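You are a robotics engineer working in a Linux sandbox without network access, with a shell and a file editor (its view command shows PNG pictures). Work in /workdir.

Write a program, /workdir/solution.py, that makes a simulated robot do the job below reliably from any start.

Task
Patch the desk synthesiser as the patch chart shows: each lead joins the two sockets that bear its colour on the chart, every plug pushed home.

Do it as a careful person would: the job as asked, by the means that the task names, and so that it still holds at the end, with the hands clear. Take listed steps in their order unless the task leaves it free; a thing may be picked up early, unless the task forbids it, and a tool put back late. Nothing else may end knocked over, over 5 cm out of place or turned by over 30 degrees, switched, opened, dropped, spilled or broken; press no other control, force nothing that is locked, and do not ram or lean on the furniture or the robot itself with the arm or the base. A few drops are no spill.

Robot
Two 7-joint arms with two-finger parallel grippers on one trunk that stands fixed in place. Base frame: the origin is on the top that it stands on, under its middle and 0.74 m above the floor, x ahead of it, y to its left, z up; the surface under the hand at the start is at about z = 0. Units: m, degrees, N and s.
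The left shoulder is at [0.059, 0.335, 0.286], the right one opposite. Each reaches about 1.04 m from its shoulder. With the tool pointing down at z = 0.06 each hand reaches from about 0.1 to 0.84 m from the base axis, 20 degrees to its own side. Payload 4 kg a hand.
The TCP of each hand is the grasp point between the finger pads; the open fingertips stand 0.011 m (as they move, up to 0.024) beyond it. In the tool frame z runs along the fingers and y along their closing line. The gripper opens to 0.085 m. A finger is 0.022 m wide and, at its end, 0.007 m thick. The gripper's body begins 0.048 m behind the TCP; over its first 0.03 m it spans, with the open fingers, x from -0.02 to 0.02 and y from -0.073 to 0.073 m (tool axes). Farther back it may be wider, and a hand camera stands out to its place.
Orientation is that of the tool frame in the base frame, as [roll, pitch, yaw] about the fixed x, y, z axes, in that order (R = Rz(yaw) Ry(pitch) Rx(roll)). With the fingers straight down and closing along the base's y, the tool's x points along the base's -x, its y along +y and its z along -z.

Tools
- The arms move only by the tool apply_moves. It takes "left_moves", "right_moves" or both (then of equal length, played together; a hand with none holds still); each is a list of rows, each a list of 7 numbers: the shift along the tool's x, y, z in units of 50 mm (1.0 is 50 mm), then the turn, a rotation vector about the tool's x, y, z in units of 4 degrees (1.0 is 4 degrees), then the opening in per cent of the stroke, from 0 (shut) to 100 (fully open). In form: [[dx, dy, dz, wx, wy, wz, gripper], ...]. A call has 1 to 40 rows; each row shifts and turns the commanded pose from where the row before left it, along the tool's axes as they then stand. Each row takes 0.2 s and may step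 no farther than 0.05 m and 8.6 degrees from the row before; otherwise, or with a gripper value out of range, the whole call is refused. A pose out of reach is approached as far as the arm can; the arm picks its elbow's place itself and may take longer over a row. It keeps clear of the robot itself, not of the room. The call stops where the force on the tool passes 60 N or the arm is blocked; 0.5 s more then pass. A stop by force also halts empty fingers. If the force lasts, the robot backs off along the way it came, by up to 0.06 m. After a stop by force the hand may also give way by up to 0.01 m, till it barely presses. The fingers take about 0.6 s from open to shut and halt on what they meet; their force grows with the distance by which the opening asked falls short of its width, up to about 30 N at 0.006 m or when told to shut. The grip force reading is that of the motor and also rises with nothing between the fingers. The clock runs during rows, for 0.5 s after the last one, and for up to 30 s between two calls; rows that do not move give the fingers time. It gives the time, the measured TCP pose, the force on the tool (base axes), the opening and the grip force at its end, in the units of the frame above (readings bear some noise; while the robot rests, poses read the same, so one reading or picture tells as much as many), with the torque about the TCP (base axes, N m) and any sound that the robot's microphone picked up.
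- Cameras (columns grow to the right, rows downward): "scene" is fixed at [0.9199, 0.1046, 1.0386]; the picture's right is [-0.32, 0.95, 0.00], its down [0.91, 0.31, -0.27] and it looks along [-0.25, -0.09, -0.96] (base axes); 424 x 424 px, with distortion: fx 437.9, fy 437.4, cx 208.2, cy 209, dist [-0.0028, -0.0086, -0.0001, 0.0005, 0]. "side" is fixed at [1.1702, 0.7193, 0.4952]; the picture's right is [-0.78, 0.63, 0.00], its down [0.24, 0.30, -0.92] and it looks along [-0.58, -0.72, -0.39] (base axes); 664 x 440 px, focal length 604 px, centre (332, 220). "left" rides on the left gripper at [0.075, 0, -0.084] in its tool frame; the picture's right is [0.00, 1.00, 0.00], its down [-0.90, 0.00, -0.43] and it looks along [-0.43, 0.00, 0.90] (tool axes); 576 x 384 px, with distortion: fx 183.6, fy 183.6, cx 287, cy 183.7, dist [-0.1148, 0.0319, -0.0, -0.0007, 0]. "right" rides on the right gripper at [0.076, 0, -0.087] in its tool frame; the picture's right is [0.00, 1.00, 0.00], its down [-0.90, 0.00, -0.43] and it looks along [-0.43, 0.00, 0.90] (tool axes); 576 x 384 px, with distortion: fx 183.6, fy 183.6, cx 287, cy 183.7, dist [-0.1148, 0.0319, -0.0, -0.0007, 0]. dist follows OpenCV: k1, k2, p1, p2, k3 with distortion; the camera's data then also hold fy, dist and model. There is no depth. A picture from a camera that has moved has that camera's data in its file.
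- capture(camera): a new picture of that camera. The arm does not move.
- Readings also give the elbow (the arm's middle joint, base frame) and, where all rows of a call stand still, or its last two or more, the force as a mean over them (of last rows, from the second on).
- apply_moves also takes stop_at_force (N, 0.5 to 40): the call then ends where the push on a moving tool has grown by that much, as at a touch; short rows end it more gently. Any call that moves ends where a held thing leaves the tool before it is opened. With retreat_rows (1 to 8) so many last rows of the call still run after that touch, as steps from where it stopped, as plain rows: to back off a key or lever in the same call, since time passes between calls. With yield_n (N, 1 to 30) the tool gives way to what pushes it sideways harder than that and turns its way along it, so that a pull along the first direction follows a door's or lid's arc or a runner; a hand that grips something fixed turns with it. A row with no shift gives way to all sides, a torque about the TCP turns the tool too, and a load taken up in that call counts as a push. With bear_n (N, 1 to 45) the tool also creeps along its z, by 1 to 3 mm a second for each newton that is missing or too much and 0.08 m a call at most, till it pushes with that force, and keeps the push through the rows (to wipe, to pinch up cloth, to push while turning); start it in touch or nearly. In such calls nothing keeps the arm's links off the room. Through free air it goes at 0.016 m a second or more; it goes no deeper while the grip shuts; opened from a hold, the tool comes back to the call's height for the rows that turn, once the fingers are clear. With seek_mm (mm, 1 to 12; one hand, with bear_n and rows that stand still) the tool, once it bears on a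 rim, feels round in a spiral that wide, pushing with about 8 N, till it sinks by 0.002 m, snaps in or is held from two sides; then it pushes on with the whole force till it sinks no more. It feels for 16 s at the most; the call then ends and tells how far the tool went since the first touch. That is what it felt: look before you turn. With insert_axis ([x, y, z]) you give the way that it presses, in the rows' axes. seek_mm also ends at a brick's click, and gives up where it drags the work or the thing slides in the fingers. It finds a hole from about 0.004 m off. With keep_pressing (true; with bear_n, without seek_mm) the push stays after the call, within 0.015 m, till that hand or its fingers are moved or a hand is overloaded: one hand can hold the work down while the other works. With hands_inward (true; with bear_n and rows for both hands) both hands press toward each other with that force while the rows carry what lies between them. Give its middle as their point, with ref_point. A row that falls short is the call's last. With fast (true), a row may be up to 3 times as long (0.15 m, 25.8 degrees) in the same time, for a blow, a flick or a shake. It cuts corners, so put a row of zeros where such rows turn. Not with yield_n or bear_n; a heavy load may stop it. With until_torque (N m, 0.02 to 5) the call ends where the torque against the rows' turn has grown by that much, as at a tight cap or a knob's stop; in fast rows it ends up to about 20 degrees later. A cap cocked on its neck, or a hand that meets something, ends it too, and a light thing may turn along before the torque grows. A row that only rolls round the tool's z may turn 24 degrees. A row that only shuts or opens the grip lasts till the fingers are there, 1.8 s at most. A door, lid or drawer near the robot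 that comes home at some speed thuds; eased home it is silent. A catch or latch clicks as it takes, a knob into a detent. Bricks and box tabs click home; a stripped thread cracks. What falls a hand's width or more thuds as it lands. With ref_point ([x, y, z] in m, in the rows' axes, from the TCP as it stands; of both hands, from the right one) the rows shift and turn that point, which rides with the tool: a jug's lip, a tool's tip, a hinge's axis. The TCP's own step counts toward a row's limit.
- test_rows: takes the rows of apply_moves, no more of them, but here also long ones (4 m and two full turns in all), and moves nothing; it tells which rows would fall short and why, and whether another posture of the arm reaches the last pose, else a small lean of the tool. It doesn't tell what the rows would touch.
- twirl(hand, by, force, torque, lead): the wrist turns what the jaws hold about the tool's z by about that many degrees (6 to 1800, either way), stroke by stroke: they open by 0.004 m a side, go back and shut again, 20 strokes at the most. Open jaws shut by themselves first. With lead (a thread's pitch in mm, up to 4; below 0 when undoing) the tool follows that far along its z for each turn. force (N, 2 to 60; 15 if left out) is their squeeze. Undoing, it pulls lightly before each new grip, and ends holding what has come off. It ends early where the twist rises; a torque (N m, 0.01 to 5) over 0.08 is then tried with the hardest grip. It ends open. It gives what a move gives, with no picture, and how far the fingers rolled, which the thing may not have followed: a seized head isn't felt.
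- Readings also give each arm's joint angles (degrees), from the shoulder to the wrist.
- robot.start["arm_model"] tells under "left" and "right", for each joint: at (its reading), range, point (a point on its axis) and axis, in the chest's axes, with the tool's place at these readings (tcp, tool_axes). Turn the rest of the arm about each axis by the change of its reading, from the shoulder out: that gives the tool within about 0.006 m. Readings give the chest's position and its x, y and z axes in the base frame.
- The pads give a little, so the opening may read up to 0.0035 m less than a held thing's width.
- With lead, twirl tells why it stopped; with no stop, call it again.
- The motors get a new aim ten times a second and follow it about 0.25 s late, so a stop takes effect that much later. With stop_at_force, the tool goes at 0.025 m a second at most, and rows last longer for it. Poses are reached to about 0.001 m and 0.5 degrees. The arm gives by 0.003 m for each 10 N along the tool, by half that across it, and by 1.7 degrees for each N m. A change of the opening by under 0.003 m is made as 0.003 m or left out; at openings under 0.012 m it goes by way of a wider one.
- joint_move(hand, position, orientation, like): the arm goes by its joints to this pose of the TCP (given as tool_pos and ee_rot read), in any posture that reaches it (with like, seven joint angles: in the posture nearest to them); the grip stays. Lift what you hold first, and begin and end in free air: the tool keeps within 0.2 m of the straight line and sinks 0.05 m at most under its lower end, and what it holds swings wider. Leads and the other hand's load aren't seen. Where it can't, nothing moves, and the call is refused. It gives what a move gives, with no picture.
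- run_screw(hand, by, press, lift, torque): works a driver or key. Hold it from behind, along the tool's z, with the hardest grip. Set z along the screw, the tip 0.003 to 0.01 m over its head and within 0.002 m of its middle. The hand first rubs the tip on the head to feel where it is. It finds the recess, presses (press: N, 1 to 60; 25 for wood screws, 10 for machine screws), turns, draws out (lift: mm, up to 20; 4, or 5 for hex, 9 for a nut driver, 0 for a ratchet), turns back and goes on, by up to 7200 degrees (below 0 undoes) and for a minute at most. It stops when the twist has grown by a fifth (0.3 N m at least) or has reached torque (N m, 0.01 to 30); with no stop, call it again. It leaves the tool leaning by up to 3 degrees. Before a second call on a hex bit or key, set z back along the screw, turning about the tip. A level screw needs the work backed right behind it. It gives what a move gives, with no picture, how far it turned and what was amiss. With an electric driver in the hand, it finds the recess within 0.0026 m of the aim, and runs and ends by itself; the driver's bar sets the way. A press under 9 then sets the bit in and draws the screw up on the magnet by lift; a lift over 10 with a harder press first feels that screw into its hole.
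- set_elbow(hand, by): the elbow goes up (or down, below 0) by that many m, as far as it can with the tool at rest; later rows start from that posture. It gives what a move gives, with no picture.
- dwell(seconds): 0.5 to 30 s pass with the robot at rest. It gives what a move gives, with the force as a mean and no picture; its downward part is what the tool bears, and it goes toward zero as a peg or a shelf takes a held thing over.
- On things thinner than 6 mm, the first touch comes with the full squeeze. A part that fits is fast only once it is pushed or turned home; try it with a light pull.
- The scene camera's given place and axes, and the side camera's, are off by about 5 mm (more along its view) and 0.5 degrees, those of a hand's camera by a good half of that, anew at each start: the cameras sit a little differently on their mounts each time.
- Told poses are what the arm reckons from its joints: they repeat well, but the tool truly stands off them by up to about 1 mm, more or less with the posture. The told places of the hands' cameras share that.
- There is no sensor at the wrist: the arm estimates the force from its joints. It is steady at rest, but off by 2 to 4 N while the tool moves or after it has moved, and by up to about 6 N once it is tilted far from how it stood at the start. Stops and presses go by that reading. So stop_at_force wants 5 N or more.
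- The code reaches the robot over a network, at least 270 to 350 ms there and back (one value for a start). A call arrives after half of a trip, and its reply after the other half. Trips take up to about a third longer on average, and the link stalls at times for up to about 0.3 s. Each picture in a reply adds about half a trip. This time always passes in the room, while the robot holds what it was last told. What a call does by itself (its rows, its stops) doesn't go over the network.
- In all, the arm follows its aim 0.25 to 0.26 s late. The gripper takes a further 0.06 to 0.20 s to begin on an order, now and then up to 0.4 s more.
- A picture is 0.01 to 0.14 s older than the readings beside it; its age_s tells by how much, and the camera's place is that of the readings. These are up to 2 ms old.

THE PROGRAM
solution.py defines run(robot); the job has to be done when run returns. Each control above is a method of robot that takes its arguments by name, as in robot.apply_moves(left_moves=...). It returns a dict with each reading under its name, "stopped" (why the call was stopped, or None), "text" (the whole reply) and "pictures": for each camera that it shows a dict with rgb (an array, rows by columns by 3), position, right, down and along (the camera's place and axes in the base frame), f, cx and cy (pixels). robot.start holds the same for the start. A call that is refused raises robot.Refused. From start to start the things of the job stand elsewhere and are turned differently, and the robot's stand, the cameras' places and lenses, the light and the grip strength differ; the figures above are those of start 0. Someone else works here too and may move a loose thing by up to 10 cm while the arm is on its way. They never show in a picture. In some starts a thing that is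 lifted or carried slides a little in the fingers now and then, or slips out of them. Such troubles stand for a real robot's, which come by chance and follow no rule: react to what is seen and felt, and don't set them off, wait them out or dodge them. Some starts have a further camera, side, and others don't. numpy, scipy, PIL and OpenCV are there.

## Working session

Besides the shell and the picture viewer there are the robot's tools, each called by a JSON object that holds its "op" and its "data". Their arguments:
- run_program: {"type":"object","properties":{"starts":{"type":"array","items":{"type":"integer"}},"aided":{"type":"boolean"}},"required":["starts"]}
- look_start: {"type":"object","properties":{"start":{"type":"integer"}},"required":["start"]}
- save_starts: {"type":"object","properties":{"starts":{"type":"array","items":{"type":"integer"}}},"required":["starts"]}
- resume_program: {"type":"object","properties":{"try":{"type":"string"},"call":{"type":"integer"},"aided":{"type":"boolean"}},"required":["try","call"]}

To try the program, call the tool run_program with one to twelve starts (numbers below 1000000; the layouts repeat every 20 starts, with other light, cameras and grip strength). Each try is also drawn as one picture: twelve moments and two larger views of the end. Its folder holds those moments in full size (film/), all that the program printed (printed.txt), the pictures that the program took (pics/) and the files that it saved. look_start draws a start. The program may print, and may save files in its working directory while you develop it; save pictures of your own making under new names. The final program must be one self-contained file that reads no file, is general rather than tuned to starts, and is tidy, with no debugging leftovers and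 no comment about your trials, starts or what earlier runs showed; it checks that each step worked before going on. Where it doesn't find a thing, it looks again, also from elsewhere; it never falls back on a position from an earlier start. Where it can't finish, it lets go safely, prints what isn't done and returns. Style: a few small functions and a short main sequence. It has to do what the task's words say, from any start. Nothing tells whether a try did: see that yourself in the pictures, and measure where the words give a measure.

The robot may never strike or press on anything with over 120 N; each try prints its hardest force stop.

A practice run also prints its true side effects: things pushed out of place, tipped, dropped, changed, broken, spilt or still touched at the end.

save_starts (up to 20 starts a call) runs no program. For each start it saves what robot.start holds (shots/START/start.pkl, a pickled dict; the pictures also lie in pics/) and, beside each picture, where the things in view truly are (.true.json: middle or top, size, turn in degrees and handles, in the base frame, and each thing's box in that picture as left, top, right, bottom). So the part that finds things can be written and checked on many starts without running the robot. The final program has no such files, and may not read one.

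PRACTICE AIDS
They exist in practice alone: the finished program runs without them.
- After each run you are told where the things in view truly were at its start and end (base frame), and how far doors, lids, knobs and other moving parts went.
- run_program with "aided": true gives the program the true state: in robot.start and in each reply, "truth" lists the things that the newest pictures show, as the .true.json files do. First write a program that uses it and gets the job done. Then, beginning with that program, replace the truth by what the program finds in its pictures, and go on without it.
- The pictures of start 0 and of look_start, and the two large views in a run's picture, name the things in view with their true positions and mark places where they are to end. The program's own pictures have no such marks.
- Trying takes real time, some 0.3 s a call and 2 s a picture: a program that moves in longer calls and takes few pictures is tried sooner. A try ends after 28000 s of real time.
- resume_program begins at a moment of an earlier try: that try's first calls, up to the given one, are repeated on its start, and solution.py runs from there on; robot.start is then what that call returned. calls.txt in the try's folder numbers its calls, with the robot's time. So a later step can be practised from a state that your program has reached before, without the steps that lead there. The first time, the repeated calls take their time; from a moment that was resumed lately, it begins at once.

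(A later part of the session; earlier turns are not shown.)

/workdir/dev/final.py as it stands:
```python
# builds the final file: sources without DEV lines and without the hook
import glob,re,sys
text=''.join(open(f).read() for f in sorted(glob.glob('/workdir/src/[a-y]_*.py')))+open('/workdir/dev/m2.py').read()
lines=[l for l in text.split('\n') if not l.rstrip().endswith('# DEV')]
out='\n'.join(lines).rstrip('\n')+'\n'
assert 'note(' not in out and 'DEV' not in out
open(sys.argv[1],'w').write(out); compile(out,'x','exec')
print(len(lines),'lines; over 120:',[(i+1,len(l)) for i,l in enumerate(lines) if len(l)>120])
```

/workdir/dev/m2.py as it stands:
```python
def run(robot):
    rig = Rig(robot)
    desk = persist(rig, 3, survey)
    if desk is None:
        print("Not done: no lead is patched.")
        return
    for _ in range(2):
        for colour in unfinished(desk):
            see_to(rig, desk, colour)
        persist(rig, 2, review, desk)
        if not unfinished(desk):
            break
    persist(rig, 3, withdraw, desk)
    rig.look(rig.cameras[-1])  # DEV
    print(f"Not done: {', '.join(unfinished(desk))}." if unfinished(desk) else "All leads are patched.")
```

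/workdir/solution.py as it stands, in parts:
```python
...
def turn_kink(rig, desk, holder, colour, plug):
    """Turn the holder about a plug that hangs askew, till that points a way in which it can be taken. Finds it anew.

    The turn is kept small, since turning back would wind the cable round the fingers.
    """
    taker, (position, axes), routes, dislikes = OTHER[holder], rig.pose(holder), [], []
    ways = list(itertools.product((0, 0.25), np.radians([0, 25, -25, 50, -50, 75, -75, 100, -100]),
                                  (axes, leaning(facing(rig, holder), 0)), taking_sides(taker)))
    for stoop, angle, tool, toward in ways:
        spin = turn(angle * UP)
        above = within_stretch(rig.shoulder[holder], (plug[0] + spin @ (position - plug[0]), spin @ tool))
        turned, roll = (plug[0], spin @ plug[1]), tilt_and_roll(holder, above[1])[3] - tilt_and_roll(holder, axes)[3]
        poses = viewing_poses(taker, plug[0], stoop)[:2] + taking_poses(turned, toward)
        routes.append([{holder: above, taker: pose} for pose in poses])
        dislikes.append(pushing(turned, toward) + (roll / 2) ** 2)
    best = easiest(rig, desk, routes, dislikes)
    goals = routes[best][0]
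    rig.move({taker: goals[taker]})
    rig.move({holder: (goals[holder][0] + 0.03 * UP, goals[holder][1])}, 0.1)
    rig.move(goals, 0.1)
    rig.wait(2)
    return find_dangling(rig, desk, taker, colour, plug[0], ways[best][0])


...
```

```bash
cd /workdir && python3 - <<'E'
import sys; sys.path.insert(0,'dev'); from ed import *
sub(H,"""    The turn is kept small, since turning back would wind the cable round the fingers.
""","""    A small lift helps the plug to follow. A wide turn would wind the cable round the fingers on the way back.
""")
E
cp -r src src_v11; python3 dev/final.py solution.py; python3 -m pyflakes solution.py 2>&1 | head; python3 - <<'E'
import ast,re,collections
s=open('/workdir/solution.py').read(); t=ast.parse(s)
names=[n.name for n in ast.walk(t) if isinstance(n,(ast.FunctionDef,ast.ClassDef))]+[x.id for n in t.body if isinstance(n,ast.Assign) for y in n.targets for x in ast.walk(y) if isinstance(x,ast.Name)]
print([n for n in names if len(re.findall(r'\b'+n+r'\b',s))<2])
for f in ast.walk(t):
    if isinstance(f,ast.FunctionDef):
        used={x.id for x in ast.walk(f) if isinstance(x,ast.Name) and isinstance(x.ctx,ast.Load)}
        st={x.id for x in ast.walk(f) if isinstance(x,ast.Name) and isinstance(x.ctx,ast.Store)}|{a.arg for a in f.args.args}
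        if st-used-{'_','self'}: print(f.name,st-used-{'_','self'})
        if f.end_lineno-f.lineno>22: print('long',f.name,f.end_lineno-f.lineno)
E
cat src/b_survey.py src/c_sockets.py src/d_plugs.py | grep -v DEV
```

```text
1674 lines; over 120: []
python3.13: No module named pyflakes
[]
long search_plugs 25
long fit_plug 23
# ---------------------------------------------------------------- synthesiser and chart

def pattern(dark, light):
    """Points of a thing with weights for correlating them with a picture's brightness."""
    dark, light = np.vstack(dark), np.vstack(light)
    weights = np.r_[np.zeros(len(dark)), np.ones(len(light))]
    return np.vstack([dark, light]), unit(weights - weights.mean())


def on_chart(points):
    """From (way up the slope, way across) to the frame at the chart's lower edge."""
    up, across = np.asarray(points).T[:2]
    return np.stack([-up * np.cos(CHART_SLANT), across, up * np.sin(CHART_SLANT)], axis=-1)


COLUMNS, GAPS, ALONG = np.arange(-2, 3), np.arange(-1.5, 2), np.linspace(-0.07, 0.06, 6)
DISCS = np.array([[0.166 - 0.0582 * r, 0.0778 * (c - 2), 0] for r, c in PLACES])
SYNTH_PATTERN = pattern(
    [KNOBS, KNOBS, lattice([-0.107], np.linspace(-0.13, 0.13, 10), [PANEL]),
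     lattice(ALONG, [-0.145, 0.145], [PANEL])],
    [lattice([-0.078, -0.041, 0, 0.041], GAPS * 0.0546, [PANEL]),
     lattice(ALONG, [-0.130, 0.130], [PANEL]), lattice([0.064], COLUMNS * 0.0546, [PANEL])])
CHART_PATTERN = pattern(
    [on_chart(DISCS), on_chart(lattice([0.216, 0.216, 0.258], COLUMNS * 0.0778, [0]))],
    [on_chart(lattice([0.02, 0.078, 0.192, 0.236], COLUMNS * 0.0778, [0])),
     on_chart(lattice([0.05, 0.216], GAPS * 0.0778, [0])),
     on_chart(lattice([0.05, 0.108, 0.166, 0.216], [-0.185, 0.185], [0]))])


def brightness(view, blur):
    return cv2.GaussianBlur(np.minimum(view.grey, 0.9), (0, 0), blur)


def settle_thing(view, thing, stand):
    """The nearby stand at which a pattern fits the picture best. Gives (likeness up to 1, stand)."""
    points, weights = thing
    image = brightness(view, 1.0)
    scale = np.array([[0.004, 0, 0, 0], [0, 0.004, 0, 0], [0, 0, 0, 0.02]])

    def unlikeness(change):
        values = view.sample(image, to_base(stand + change @ scale, points), 0.6)
        return -weights @ values / (np.linalg.norm(values - values.mean()) + 0.1)
    first = min(lattice(*[np.arange(-3, 4)] * 2, [-1, 0, 1]), key=unlikeness)
    best = minimize(unlikeness, first, method="Nelder-Mead",
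                    options={"initial_simplex": first + np.eye(4, 3, -1) / 2, "xatol": 0.05})
    return -best.fun, stand + best.x @ scale


def find_thing(view, thing):
    """Search the table for a pattern. Gives (likeness, stand)."""
    points, weights = thing
    step, margin, image = 0.005, 56, brightness(view, 1.0)
    xs, ys = np.arange(0.1, 0.9, step), np.arange(-0.55, 0.55, step)
    wide = [np.arange(-margin, len(a) + margin) * step + a[0] for a in (xs, ys)]
    maps = {z: view.sample(image, lattice(*wide, [z]), 0.6).reshape(len(wide[0]), -1)
            for z in set(points[:, 2])}
    found = []
    for yaw in np.radians(np.arange(-99, 100, 3)):
        shifts = np.rint(points @ turn(UP * yaw).T / step).astype(int) + margin
        values = np.stack([maps[z][i:i + len(xs), j:j + len(ys)]
                           for (i, j, _), z in zip(shifts, points[:, 2])])
        score = np.tensordot(weights, values, 1) / (values.std(axis=0) * np.sqrt(len(points)) + 0.1)
        i, j = np.unravel_index(score.argmax(), score.shape)
        found.append((score[i, j], xs[i], ys[j], yaw))
    _, x, y, yaw = max(found)
    return settle_thing(view, thing, np.array([x, y, 0, yaw]))


def read_chart(view, chart):
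    """The two sockets of each colour, or None unless the whole chart reads cleanly."""
    spots = lattice([-0.005, 0, 0.005], [-0.005, 0, 0.005], [0])
    rgb = np.stack([view.sample(view.rgb, to_base(chart, on_chart(disc + spots))) for disc in DISCS])
    if np.isnan(rgb).any():
        return None
    rgb = np.median(rgb, axis=1)
    gaps = {colour: hue_gap(rgb[None], colour)[0] for colour in HUES}
    patches = {}
    for k in np.flatnonzero(np.ptp(rgb, axis=1) > 0.35 * rgb.max(axis=1)):
        patches.setdefault(min(HUES, key=lambda colour: gaps[colour][k]), []).append(int(k))
    return patches if patches and all(len(pair) == 2 for pair in patches.values()) else None


# ---------------------------------------------------------------- sockets

def match_nut(view, middle, reach, step):
    """How like a socket's nut each spot of the panel within reach of a place looks."""
    half, spare = round(0.008 / step), round(reach / step)
    radius = np.hypot(*np.mgrid[-half:half + 1, -half:half + 1]) * step
    nut = np.clip((radius - 0.0062) / 0.0008, -1, 1) + np.clip((radius - 0.002) / 0.0008, -1, 1) / 2
    span = np.arange(-half - spare, half + spare + 1) * step
    seen = view.sample(view.grey, middle + lattice(span, span, [0]), 0).reshape(len(span), -1)
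    return cv2.matchTemplate(seen, nut.astype(np.float32), cv2.TM_CCOEFF_NORMED)


def spot_sockets(view, reach):
    """The sockets that show clearly within reach of their expected places: (indices, pixels).

    The view is in the synthesiser's frame.
    """
    indices, pixels = [], []
    for k, socket in enumerate(SOCKETS):
        score = match_nut(view, socket, reach, 0.00025)
        shift = (np.array(np.unravel_index(score.argmax(), score.shape)) - len(score) // 2) * 0.00025
        place = socket + [*shift, 0]
        rim = view.sample(view.grey, place + 0.0076 * np.array([heading(a) for a in np.arange(0, 6.28, 0.1)]), 0)
        if score.max() > 0.6 and np.abs(shift).max() < reach - 0.0001 and rim.min() > 0.7 * np.median(rim) > 0.2:
            indices.append(k)
            pixels.append(view.project(place))
    return indices, np.reshape(pixels, (-1, 2))


def socket_misfit(view, spotted):
    indices, pixels = spotted
    return (view.project(SOCKETS[indices]) - pixels).ravel() / 0.2


def solve(residuals, spread):
    """Robust least squares for corrections that are expected to lie within this spread of zero."""
    spread = np.asarray(spread)

    def all_residuals(x):
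        misfit = residuals(x * spread)
        return np.r_[np.sign(misfit) * 1.5 * np.sqrt(np.log1p((misfit / 1.5) ** 2)), x]
    first = least_squares(lambda x: np.r_[residuals(x * spread), x], np.zeros(len(spread)), loss="soft_l1")
    return least_squares(all_residuals, first.x).x * spread


def fit_mount(views, synth):
    """A hand camera's mounting error and the synthesiser's stand, from several views of it."""
    def placed(x):
        return [view.shifted(x[:6]).within(synth + x[6:]) for view in views]
    x = np.zeros(10)
    for reach in (0.02, 0.008, 0.002):
        spotted = [spot_sockets(view, reach) for view in placed(x)]
        x = solve(lambda x: np.concatenate([socket_misfit(*pair) for pair in zip(placed(x), spotted)]),
                  [0.003, 0.003, 0.005] + [0.006] * 3 + [0.03, 0.03, 0.001, 0.1])
    if sum(len(indices) >= 5 for indices, _ in spotted) < 3:
        raise Trouble("too few sockets show to calibrate the camera")
    return x[:6], synth + x[6:]


def align(view, synth):
    """The view in the synthesiser's frame, its camera put right by the sockets that show."""
    first = view = view.within(synth)
    for reach in (0.005, 0.002):
        spotted = spot_sockets(view, reach)
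        view = first.shifted(solve(lambda x: socket_misfit(first.shifted(x), spotted), [0.001] * 3 + [0.003] * 3))
    return view
# ---------------------------------------------------------------- plugs

# Along a plug from its centre: the tip of the pin and the front of the barrel.
TIP, SHOULDER, BARREL = 0.025, 0.011, 0.005
# Where a plug's colour shows and where it doesn't: (along, across, weight).
PLUG_PATTERN = np.array(
    [(t, 0, 0.05) for t in (-0.028, -0.02, -0.012, -0.004, 0.003, 0.008)]
    + [(t, s * 0.003, 0.7 / 6) for t in (-0.011, -0.002, 0.007) for s in (-1, 1)]
    + [(t, s * w, -0.06) for t, w in ((-0.03, 0.005), (-0.024, 0.006), (-0.011, 0.008), (-0.002, 0.008), (0.007, 0.008))
       for s in (-1, 1)] + [(t, 0, -0.2) for t in (0.015, 0.02)])


def hue_leeway(colour):
    """How many degrees a hue may differ from a lead's before it is nearer another's."""
    return min([25] + [abs((HUES[other] - HUES[colour] + 180) % 360 - 180) / 2 for other in HUES if other != colour])


def tint(view, colour):
    """How surely each pixel shows a lead of this colour, from 0 to 1."""
    top = view.rgb.max(axis=2)
    saturation = np.ptp(view.rgb, axis=2) / (top + 0.05)
    floor = 0.3 if colour in ("red", "orange", "yellow") else 0.15
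    near = (hue_leeway(colour) - hue_gap(view.rgb, colour)) / 5 + 0.5
    return np.clip((saturation - floor) / 0.3, 0, 1) * np.clip(near, 0, 1)


def search_plugs(views, colour, centres, directions):
    """The plugs among these centres and directions that all views agree on: [(score, pose)], best first."""
    tints = [tint(view, colour) for view in views]
    for view, image in zip(views, tints):
        centres = centres[view.sample(image, centres, 0) > 0.3]
    if len(centres) > 1500:
        ring = lattice(*[[-0.01, 0, 0.01]] * 3)
        spill = sum(view.sample(image, centres[:, None] + ring, 0).mean(axis=1) - view.sample(image, centres, 0)
                    for view, image in zip(views, tints))
        centres = centres[np.argsort(spill)[:1500]]
    along, across, weights = PLUG_PATTERN.T
    score = np.zeros((len(centres), len(directions)))
    for view, image in zip(views, tints):
        sideways = np.cross(directions, (centres - view.place)[:, None])
        sideways /= np.linalg.norm(sideways, axis=-1, keepdims=True) + 1e-9
        points = (centres[:, None, None] + along[:, None] * directions[:, None]
                  + across[:, None] * sideways[:, :, None])
        score += view.sample(image, points, 0) @ weights / len(views)
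    found = []
    while score.size and score.max() > 0.2 and len(found) < 8:
        i, j = np.unravel_index(score.argmax(), score.shape)
        found.append((score[i, j], (centres[i], directions[j])))
        offsets = centres - centres[i]
        lengthwise = np.clip(offsets @ directions[j], -0.025, 0.012)
        score[np.linalg.norm(offsets - lengthwise[:, None] * directions[j], axis=1) < 0.008] = 0
    return found


def barrel_end(view, colour, plug):
    """How far along its axis a plug lies from where it is expected, by the end of its colour; None if unclear."""
    centre, axis = plug
    slope = abs(unit(centre - view.place) @ axis)
    end = SHOULDER + BARREL * slope / np.sqrt(1 - slope ** 2)
    shifts = np.arange(-0.015, 0.015, 0.00025)
    marks = np.array([-0.005, -0.003, -0.001, 0.001, 0.003, 0.005])
    seen = view.sample(tint(view, colour), centre + (end + shifts[:, None] + marks)[..., None] * axis, 0)
    steps = seen @ np.sign(-marks) / 3
    best = np.argmax(steps - (shifts / 0.03) ** 2)
    return shifts[best] if steps[best] > 0.35 else None


def behind_fingers(view, points, grips):
    """Which points the fingers hide. A grip is (tool pose, width)."""
    way = view.place - points
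    way /= np.linalg.norm(way, axis=1, keepdims=True)
    hidden = np.zeros(len(points), bool)
    for (position, axes), width in grips:
        x, y, z = ((points[:, None] + np.arange(0, 0.05, 0.001)[:, None] * way[:, None] - position) @ axes).T
        outward = np.abs(y) - width / 2
        hidden |= ((np.abs(x) < 0.012) & (z < 0.025) & (outward > 0.0008)
                   & (outward < 0.008 + 0.3 * np.maximum(0.01 - z, 0))).any(axis=0)
    return hidden


def silhouette(view, plug):
    """Points on the outline of a plug's coloured body, with the outward normal at each."""
    centre, axis = plug
    sight = unit(centre - view.place)
    across = unit(np.cross(axis, sight))
    bulge = np.cross(across, axis) * -np.sign(axis @ sight)
    points, normals = [], []
    for sign in (-1, 1):
        for t in (-0.022, -0.019, -0.016, -0.012, -0.008, -0.004, 0.0, 0.003, 0.006, 0.009):
            radius = np.interp(t, [-0.025, -0.014, -0.0139], [0.00225, 0.00425, BARREL])
            points.append(centre + t * axis + sign * radius * across)
            normals.append(sign * across)
        for angle in (0.7, 0.95):
            points.append(centre + SHOULDER * axis + BARREL * (sign * np.cos(angle) * across + np.sin(angle) * bulge))
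            normals.append(sign * unit(np.cross(sight, np.cos(angle) * bulge - sign * np.sin(angle) * across)))
            normals[-1] *= np.sign(normals[-1] @ axis)
    return np.array(points), np.array(normals)


def find_edges(view, colour, plug, grips, reach):
    """Where the colour ends near a plug's expected outline: (outline points, normals, offsets, doubts)."""
    points, normals = silhouette(view, plug)
    pixel = 0.001 / np.linalg.norm(view.project(points + 0.001 * normals) - view.project(points), axis=1).clip(0.1)
    offsets = np.linspace(-1, 1, 41) * (reach + 2 * pixel)[:, None]
    rgb = view.sample(view.rgb, points[:, None] + offsets[..., None] * normals[:, None], 0)
    chroma = np.ptp(rgb, axis=2) * np.clip(2 - hue_gap(rgb, colour) / hue_leeway(colour), 0, 1)
    fall = np.maximum(-np.gradient(chroma, axis=1), 0)
    peak = np.take_along_axis(offsets, fall.argmax(axis=1)[:, None], 1)
    fall *= np.abs(offsets - peak) < 1.6 * pixel[:, None]
    found = (fall * offsets).sum(axis=1) / (fall.sum(axis=1) + 1e-6)
    inside = view.sample(tint(view, colour), points + (found - 1.5 * pixel)[:, None] * normals, 0)
    good = (fall.sum(axis=1) > 0.04) & (inside > 0.4) & (np.abs(found) < reach) & ~behind_fingers(view, points, grips)
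    return points[good], normals[good], found[good], 0.4 * pixel[good]


def fit_plug(views, colour, plug, firm_axis, spread, grips=()):
    """Refine a plug's pose by its outline. Gives the pose and, for each view, how many edges agree.

    spread tells how far it may be off: across firm_axis, along firm_axis, along the plug,
    turned about firm_axis and turned toward it.
    """
    axes = frame(plug[1], firm_axis)[:, [1, 0, 2]] * [-1, 1, 1]

    def placed(x):
        return plug[0] + axes @ x[:3], axes @ turn([x[4], x[3], 0])
    x = np.zeros(5)
    for reach in (0.004, 0.003, 0.002, 0.0012):
        centre, now = placed(x)
        edges = [find_edges(view, colour, (centre, now[:, 2]), grips, reach) for view in views]
        points, normals, offsets, doubts = (np.concatenate(part) for part in zip(*edges))
        local = (points - centre) @ now

        def misfit(x):
            centre, now = placed(x)
            return (np.sum((centre + local @ now.T - points) * normals, axis=1) - offsets) / doubts
        x = solve(misfit, spread)
    centre, now = placed(x)
    agree = np.split(np.abs(misfit(x)) < 2.5, np.cumsum([len(part[0]) for part in edges])[:-1])
    return (centre, now[:, 2]), [int(part.sum()) for part in agree]
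```

```bash
cd /workdir && wc -l solution.py && python3 dev/final.py /tmp/check_final.py && diff /tmp/check_final.py solution.py && echo same && python3 -c "import ast;ast.parse(open('solution.py').read())" && cp solution.py solution_v11_final.py
```

```text
1671 solution.py
1674 lines; over 120: []
same
```

{"op": "run_program", "data": {"starts": [400,402,406,407,409,415]}}

```text
start 400: the program ran to its end; ended at 1440 s after 733 calls; force stops 0; side effects: none; picture: runs/050_start400/film.png
truly, at the start (base frame, m): red patch lead middle [0.371, -0.239, 0.002]; red plug middle [0.427, -0.167, 0.005], turned 165.0 degrees; red plug middle [0.386, -0.149, 0.005], turned 158.0 degrees; yellow patch lead middle [0.6, 0.36, 0.002]; yellow plug middle [0.668, 0.299, 0.005], turned -137.0 degrees; yellow plug middle [0.632, 0.274, 0.005], turned -142.0 degrees; blue patch lead middle [0.531, -0.249, 0.002]; blue plug middle [0.543, -0.158, 0.005], turned 1.0 degrees; blue plug middle [0.499, -0.163, 0.005], turned -170.0 degrees; green patch lead middle [0.473, 0.385, 0.002]; green plug middle [0.462, 0.295, 0.005], turned 162.0 degrees; green plug middle [0.42, 0.311, 0.005], turned -126.0 degrees; orange patch lead middle [0.681, -0.241, 0.002]; orange plug middle [0.694, -0.151, 0.005], turned -171.0 degrees; orange plug middle [0.651, -0.156, 0.005], turned -173.0 degrees; purple patch lead middle [0.537, 0.352, 0.002]
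truly, at the end (base frame, m): red patch lead middle [0.665, -0.029, 0.13]; red plug middle [0.628, -0.053, 0.063], turned -169.0 degrees; red plug middle [0.63, 0.002, 0.063], turned 169.0 degrees; yellow patch lead middle [0.577, 0.003, 0.145]; yellow plug middle [0.55, 0.06, 0.063], turned 158.0 degrees; yellow plug middle [0.587, -0.051, 0.063], turned 25.0 degrees; blue patch lead middle [0.612, 0.067, 0.115]; blue plug middle [0.552, 0.115, 0.063], turned -103.0 degrees; blue plug middle [0.589, 0.004, 0.063], turned 28.0 degrees; green patch lead middle [0.613, 0.127, 0.114]; green plug middle [0.591, 0.059, 0.063], turned -43.0 degrees; green plug middle [0.554, 0.17, 0.063], turned 147.0 degrees; orange patch lead middle [0.656, 0.1, 0.115]; orange plug middle [0.593, 0.114, 0.063], turned -98.0 degrees; orange plug middle [0.632, 0.057, 0.063], turned 28.0 degrees; purple patch lead middle [0.654, 0.164, 0.115]
All leads are patched.

start 402: the program ran to its end; ended at 1586 s after 793 calls; force stops 0; side effects: none; picture: runs/050_start402/film.png
truly, at the start (base frame, m): red patch lead middle [0.482, -0.243, 0.002]; red plug middle [0.49, -0.152, 0.005], turned -163.0 degrees; red plug middle [0.446, -0.159, 0.005], turned -170.0 degrees; yellow patch lead middle [0.679, 0.243, 0.002]; yellow plug middle [0.708, 0.156, 0.005], turned -167.0 degrees; yellow plug middle [0.664, 0.152, 0.005], turned -172.0 degrees; blue patch lead middle [0.568, -0.224, 0.002]; blue plug middle [0.581, -0.134, 0.005], turned 1.0 degrees; blue plug middle [0.537, -0.139, 0.005], turned -171.0 degrees; green patch lead middle [0.463, 0.377, 0.002]; green plug middle [0.479, 0.287, 0.005], turned 179.0 degrees; green plug middle [0.435, 0.29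, 0.005], turned -101.0 degrees; orange patch lead middle [0.652, -0.243, 0.002]; orange plug middle [0.698, -0.164, 0.005], turned 167.0 degrees; orange plug middle [0.656, -0.152, 0.005], turned 165.0 degrees; purple patch lead middle [0.531, 0.379, 0.002]
truly, at the end (base frame, m): red patch lead middle [0.642, -0.015, 0.116]; red plug middle [0.597, 0.017, 0.063], turned -139.0 degrees; red plug middle [0.599, -0.037, 0.063], turned 26.0 degrees; yellow patch lead middle [0.54, 0.012, 0.146]; yellow plug middle [0.512, 0.069, 0.063], turned -166.0 degrees; yellow plug middle [0.558, -0.039, 0.063], turned 23.0 degrees; blue patch lead middle [0.534, 0.076, 0.144]; blue plug middle [0.555, 0.016, 0.063], turned 24.0 degrees; blue plug middle [0.51, 0.124, 0.063], turned -153.0 degrees; green patch lead middle [0.543, 0.131, 0.141]; green plug middle [0.508, 0.179, 0.063], turned -143.0 degrees; green plug middle [0.553, 0.071, 0.063], turned 16.0 degrees; orange patch lead middle [0.613, 0.118, 0.118]; orange plug middle [0.551, 0.126, 0.063], turned -82.0 degrees; orange plug middle [0.594, 0.072, 0.063], turned 31.0 degrees; purple patch lead middle [0.604, 0.187, 0.11]
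patch: the plug slipped in the right hand
patch: the plug slipped in the right hand
All leads are patched.

start 406: the program ran to its end; ended at 1656 s after 832 calls; force stops 0; side effects: none; picture: runs/050_start406/film.png
truly, at the start (base frame, m): red patch lead middle [0.425, -0.258, 0.002]; red plug middle [0.441, -0.169, 0.005], turned 6.0 degrees; red plug middle [0.398, -0.171, 0.005], turned -175.0 degrees; yellow patch lead middle [0.655, 0.319, 0.002]; yellow plug middle [0.672, 0.23, 0.005], turned -175.0 degrees; yellow plug middle [0.628, 0.232, 0.005], turned -180.0 degrees; blue patch lead middle [0.45, -0.267, 0.006]; blue plug middle [0.454, -0.179, 0.005], turned -12.0 degrees; blue plug middle [0.466, -0.181, 0.005], turned 2.0 degrees; green patch lead middle [0.438, 0.394, 0.002]; green plug middle [0.42, 0.304, 0.005], turned 157.0 degrees; green plug middle [0.38, 0.323, 0.005], turned -109.0 degrees; orange patch lead middle [0.541, -0.246, 0.002]; orange plug middle [0.601, -0.176, 0.005], turned -30.0 degrees; orange plug middle [0.561, -0.158, 0.005], turned 157.0 degrees; purple patch lead middle [0.512, 0.364, 0.002]
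truly, at the end (base frame, m): red patch lead middle [0.588, -0.031, 0.122]; red plug middle [0.545, 0.006, 0.063], turned -111.0 degrees; red plug middle [0.543, -0.049, 0.063], turned 5.0 degrees; yellow patch lead middle [0.495, 0.01, 0.144]; yellow plug middle [0.465, 0.064, 0.063], turned -154.0 degrees; yellow plug middle [0.502, -0.047, 0.063], turned -16.0 degrees; blue patch lead middle [0.526, 0.072, 0.122]; blue plug middle [0.467, 0.119, 0.063], turned -73.0 degrees; blue plug middle [0.504, 0.008, 0.063], turned 75.0 degrees; green patch lead middle [0.513, 0.127, 0.136]; green plug middle [0.469, 0.174, 0.063], turned -165.0 degrees; green plug middle [0.507, 0.063, 0.063], turned 25.0 degrees; orange patch lead middle [0.552, 0.105, 0.139]; orange plug middle [0.547, 0.061, 0.063], turned -158.0 degrees; orange plug middle [0.508, 0.118, 0.063], turned -146.0 degrees; purple patch lead middle [0.542, 0.15, 0.148]
patch: the plug slipped in the left hand
All leads are patched.

start 407: the program ran to its end; ended at 1464 s after 742 calls; force stops 0; side effects: none; picture: runs/050_start407/film.png
truly, at the start (base frame, m): red patch lead middle [0.302, -0.282, 0.002]; red plug middle [0.356, -0.208, 0.005], turned 166.0 degrees; red plug middle [0.315, -0.192, 0.005], turned 159.0 degrees; yellow patch lead middle [0.578, 0.345, 0.002]; yellow plug middle [0.611, 0.26, 0.005], turned -164.0 degrees; yellow plug middle [0.568, 0.254, 0.005], turned -168.0 degrees; blue patch lead middle [0.463, -0.286, 0.002]; blue plug middle [0.481, -0.197, 0.005], turned -3.0 degrees; blue plug middle [0.437, -0.199, 0.005], turned -174.0 degrees; green patch lead middle [0.399, 0.324, 0.002]; green plug middle [0.421, 0.235, 0.005], turned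 -178.0 degrees; green plug middle [0.377, 0.235, 0.005], turned -98.0 degrees; orange patch lead middle [0.528, -0.325, 0.002]; orange plug middle [0.577, -0.248, 0.005], turned 165.0 degrees; orange plug middle [0.535, -0.235, 0.005], turned 163.0 degrees; purple patch lead middle [0.466, 0.322, 0.002]
truly, at the end (base frame, m): red patch lead middle [0.591, -0.075, 0.134]; red plug middle [0.558, -0.102, 0.063], turned -151.0 degrees; red plug middle [0.559, -0.047, 0.063], turned -167.0 degrees; yellow patch lead middle [0.509, -0.046, 0.145]; yellow plug middle [0.477, 0.008, 0.063], turned 171.0 degrees; yellow plug middle [0.517, -0.102, 0.063], turned -25.0 degrees; blue patch lead middle [0.53, 0.011, 0.133]; blue plug middle [0.477, 0.063, 0.063], turned -90.0 degrees; blue plug middle [0.517, -0.047, 0.063], turned 5.0 degrees; green patch lead middle [0.519, 0.069, 0.14]; green plug middle [0.478, 0.118, 0.063], turned -174.0 degrees; green plug middle [0.518, 0.008, 0.063], turned 24.0 degrees; orange patch lead middle [0.552, 0.051, 0.144]; orange plug middle [0.559, 0.008, 0.063], turned 41.0 degrees; orange plug middle [0.518, 0.063, 0.063], turned 170.0 degrees; purple patch lead middle [0.575, 0.121, 0.112]
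All leads are patched.

start 409: the program ran to its end; ended at 1371 s after 710 calls; force stops 0; side effects: none; picture: runs/050_start409/film.png
truly, at the start (base frame, m): red patch lead middle [0.427, -0.284, 0.002]; red plug middle [0.439, -0.193, 0.005], turned -165.0 degrees; red plug middle [0.395, -0.198, 0.005], turned -172.0 degrees; yellow patch lead middle [0.601, 0.338, 0.002]; yellow plug middle [0.6, 0.246, 0.005], turned 174.0 degrees; yellow plug middle [0.558, 0.257, 0.005], turned 169.0 degrees; blue patch lead middle [0.501, -0.319, 0.002]; blue plug middle [0.519, -0.229, 0.005], turned -3.0 degrees; blue plug middle [0.476, -0.231, 0.005], turned -174.0 degrees; green patch lead middle [0.417, 0.322, 0.002]; green plug middle [0.406, 0.231, 0.005], turned 162.0 degrees; green plug middle [0.365, 0.247, 0.005], turned -104.0 degrees; orange patch lead middle [0.601, -0.293, 0.002]; orange plug middle [0.638, -0.209, 0.005], turned 174.0 degrees; orange plug middle [0.595, -0.202, 0.005], turned 172.0 degrees; purple patch lead middle [0.524, 0.313, 0.002]
truly, at the end (base frame, m): red patch lead middle [0.586, -0.083, 0.115]; red plug middle [0.545, -0.041, 0.063], turned -147.0 degrees; red plug middle [0.542, -0.096, 0.063], turned -7.0 degrees; yellow patch lead middle [0.493, -0.038, 0.145]; yellow plug middle [0.465, 0.018, 0.063], turned 176.0 degrees; yellow plug middle [0.501, -0.094, 0.063], turned -30.0 degrees; blue patch lead middle [0.519, 0.018, 0.133]; blue plug middle [0.468, 0.073, 0.063], turned -91.0 degrees; blue plug middle [0.503, -0.039, 0.063], turned 10.0 degrees; green patch lead middle [0.51, 0.077, 0.14]; green plug middle [0.471, 0.128, 0.063], turned -159.0 degrees; green plug middle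 [0.506, 0.016, 0.063], turned 6.0 degrees; orange patch lead middle [0.539, 0.058, 0.145]; orange plug middle [0.547, 0.014, 0.063], turned 36.0 degrees; orange plug middle [0.509, 0.071, 0.063], turned -166.0 degrees; purple patch lead middle [0.535, 0.096, 0.148]
All leads are patched.

start 415: the program ran to its end; ended at 1861 s after 952 calls; force stops 0; side effects: none; picture: runs/050_start415/film.png
truly, at the start (base frame, m): red patch lead middle [0.124, -0.19, 0.002]; red plug middle [0.215, -0.185, 0.005], turned 115.0 degrees; red plug middle [0.202, -0.142, 0.005], turned 108.0 degrees; yellow patch lead middle [0.753, 0.055, 0.002]; yellow plug middle [0.689, -0.011, 0.005], turned 130.0 degrees; yellow plug middle [0.666, 0.027, 0.005], turned 126.0 degrees; blue patch lead middle [0.217, -0.269, 0.002]; blue plug middle [0.296, -0.224, 0.005], turned -51.0 degrees; blue plug middle [0.265, -0.192, 0.005], turned 137.0 degrees; green patch lead middle [0.569, 0.256, 0.002]; green plug middle [0.55, 0.167, 0.005], turned 156.0 degrees; green plug middle [0.51, 0.186, 0.005], turned -110.0 degrees; orange patch lead middle [0.252, -0.365, 0.002]; orange plug middle [0.327, -0.314, 0.005], turned 142.0 degrees; orange plug middle [0.295, -0.285, 0.005], turned 140.0 degrees; purple patch lead middle [0.678, 0.173, 0.002]
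truly, at the end (base frame, m): red patch lead middle [0.444, -0.182, 0.142]; red plug middle [0.401, -0.189, 0.063], turned 73.0 degrees; red plug middle [0.441, -0.152, 0.063], turned 134.0 degrees; yellow patch lead middle [0.406, -0.124, 0.089]; yellow plug middle [0.373, -0.159, 0.063], turned -113.0 degrees; yellow plug middle [0.426, -0.054, 0.063], turned -74.0 degrees; blue patch lead middle [0.458, -0.073, 0.142]; blue plug middle [0.413, -0.121, 0.063], turned 82.0 degrees; blue plug middle [0.466, -0.017, 0.063], turned 124.0 degrees; green patch lead middle [0.488, -0.041, 0.143]; green plug middle [0.507, 0.02, 0.063], turned 116.0 degrees; green plug middle [0.454, -0.084, 0.063], turned -19.0 degrees; orange patch lead middle [0.518, -0.083, 0.138]; orange plug middle [0.481, -0.114, 0.063], turned 83.0 degrees; orange plug middle [0.494, -0.047, 0.063], turned 140.0 degrees; purple patch lead middle [0.561, -0.052, 0.089]
All leads are patched.
```

View /workdir/runs/050_start415/film.png

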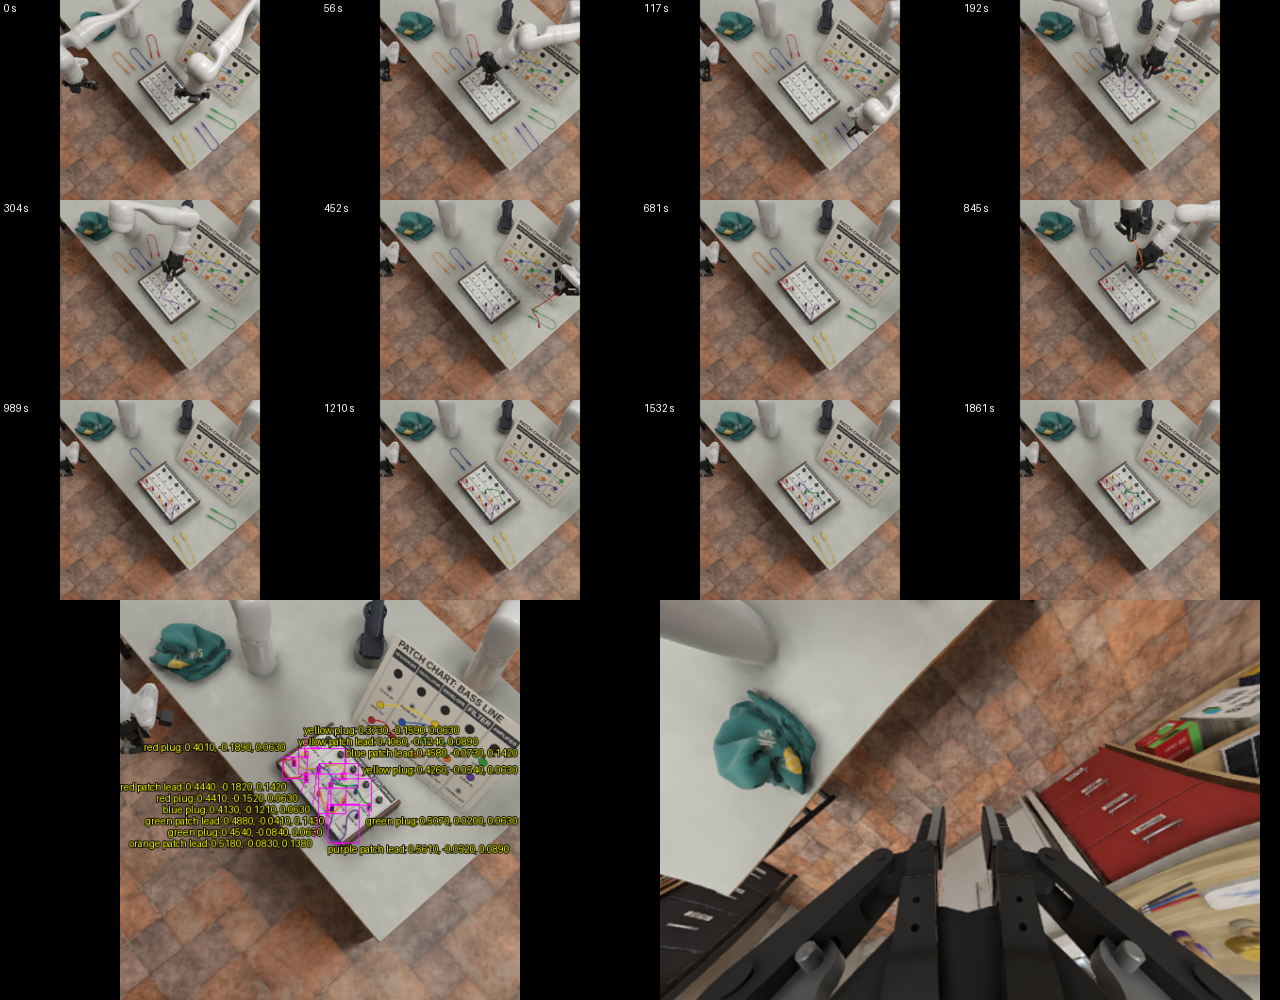

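```bash
cd /workdir; ls runs/050_start400 runs/050_start400/film; ls runs/050_start400/pics | head -5;  ls runs/050_start400/pics | tail -8
```

```text
runs/050_start400:
calls.txt
film
film.png
pics
printed.txt
solution.py

runs/050_start400/film:
00_0s.png
01_46s.png
02_88s.png
03_152s.png
04_236s.png
05_363s.png
06_556s.png
07_686s.png
08_819s.png
09_999s.png
10_1182s.png
11_1440s.png
000_left.json
000_left.png
000_right.json
000_right.png
000_scene.json
749_right.json
749_right.png
752_right.json
752_right.png
779_left.json
779_left.png
789_right.json
789_right.png
```

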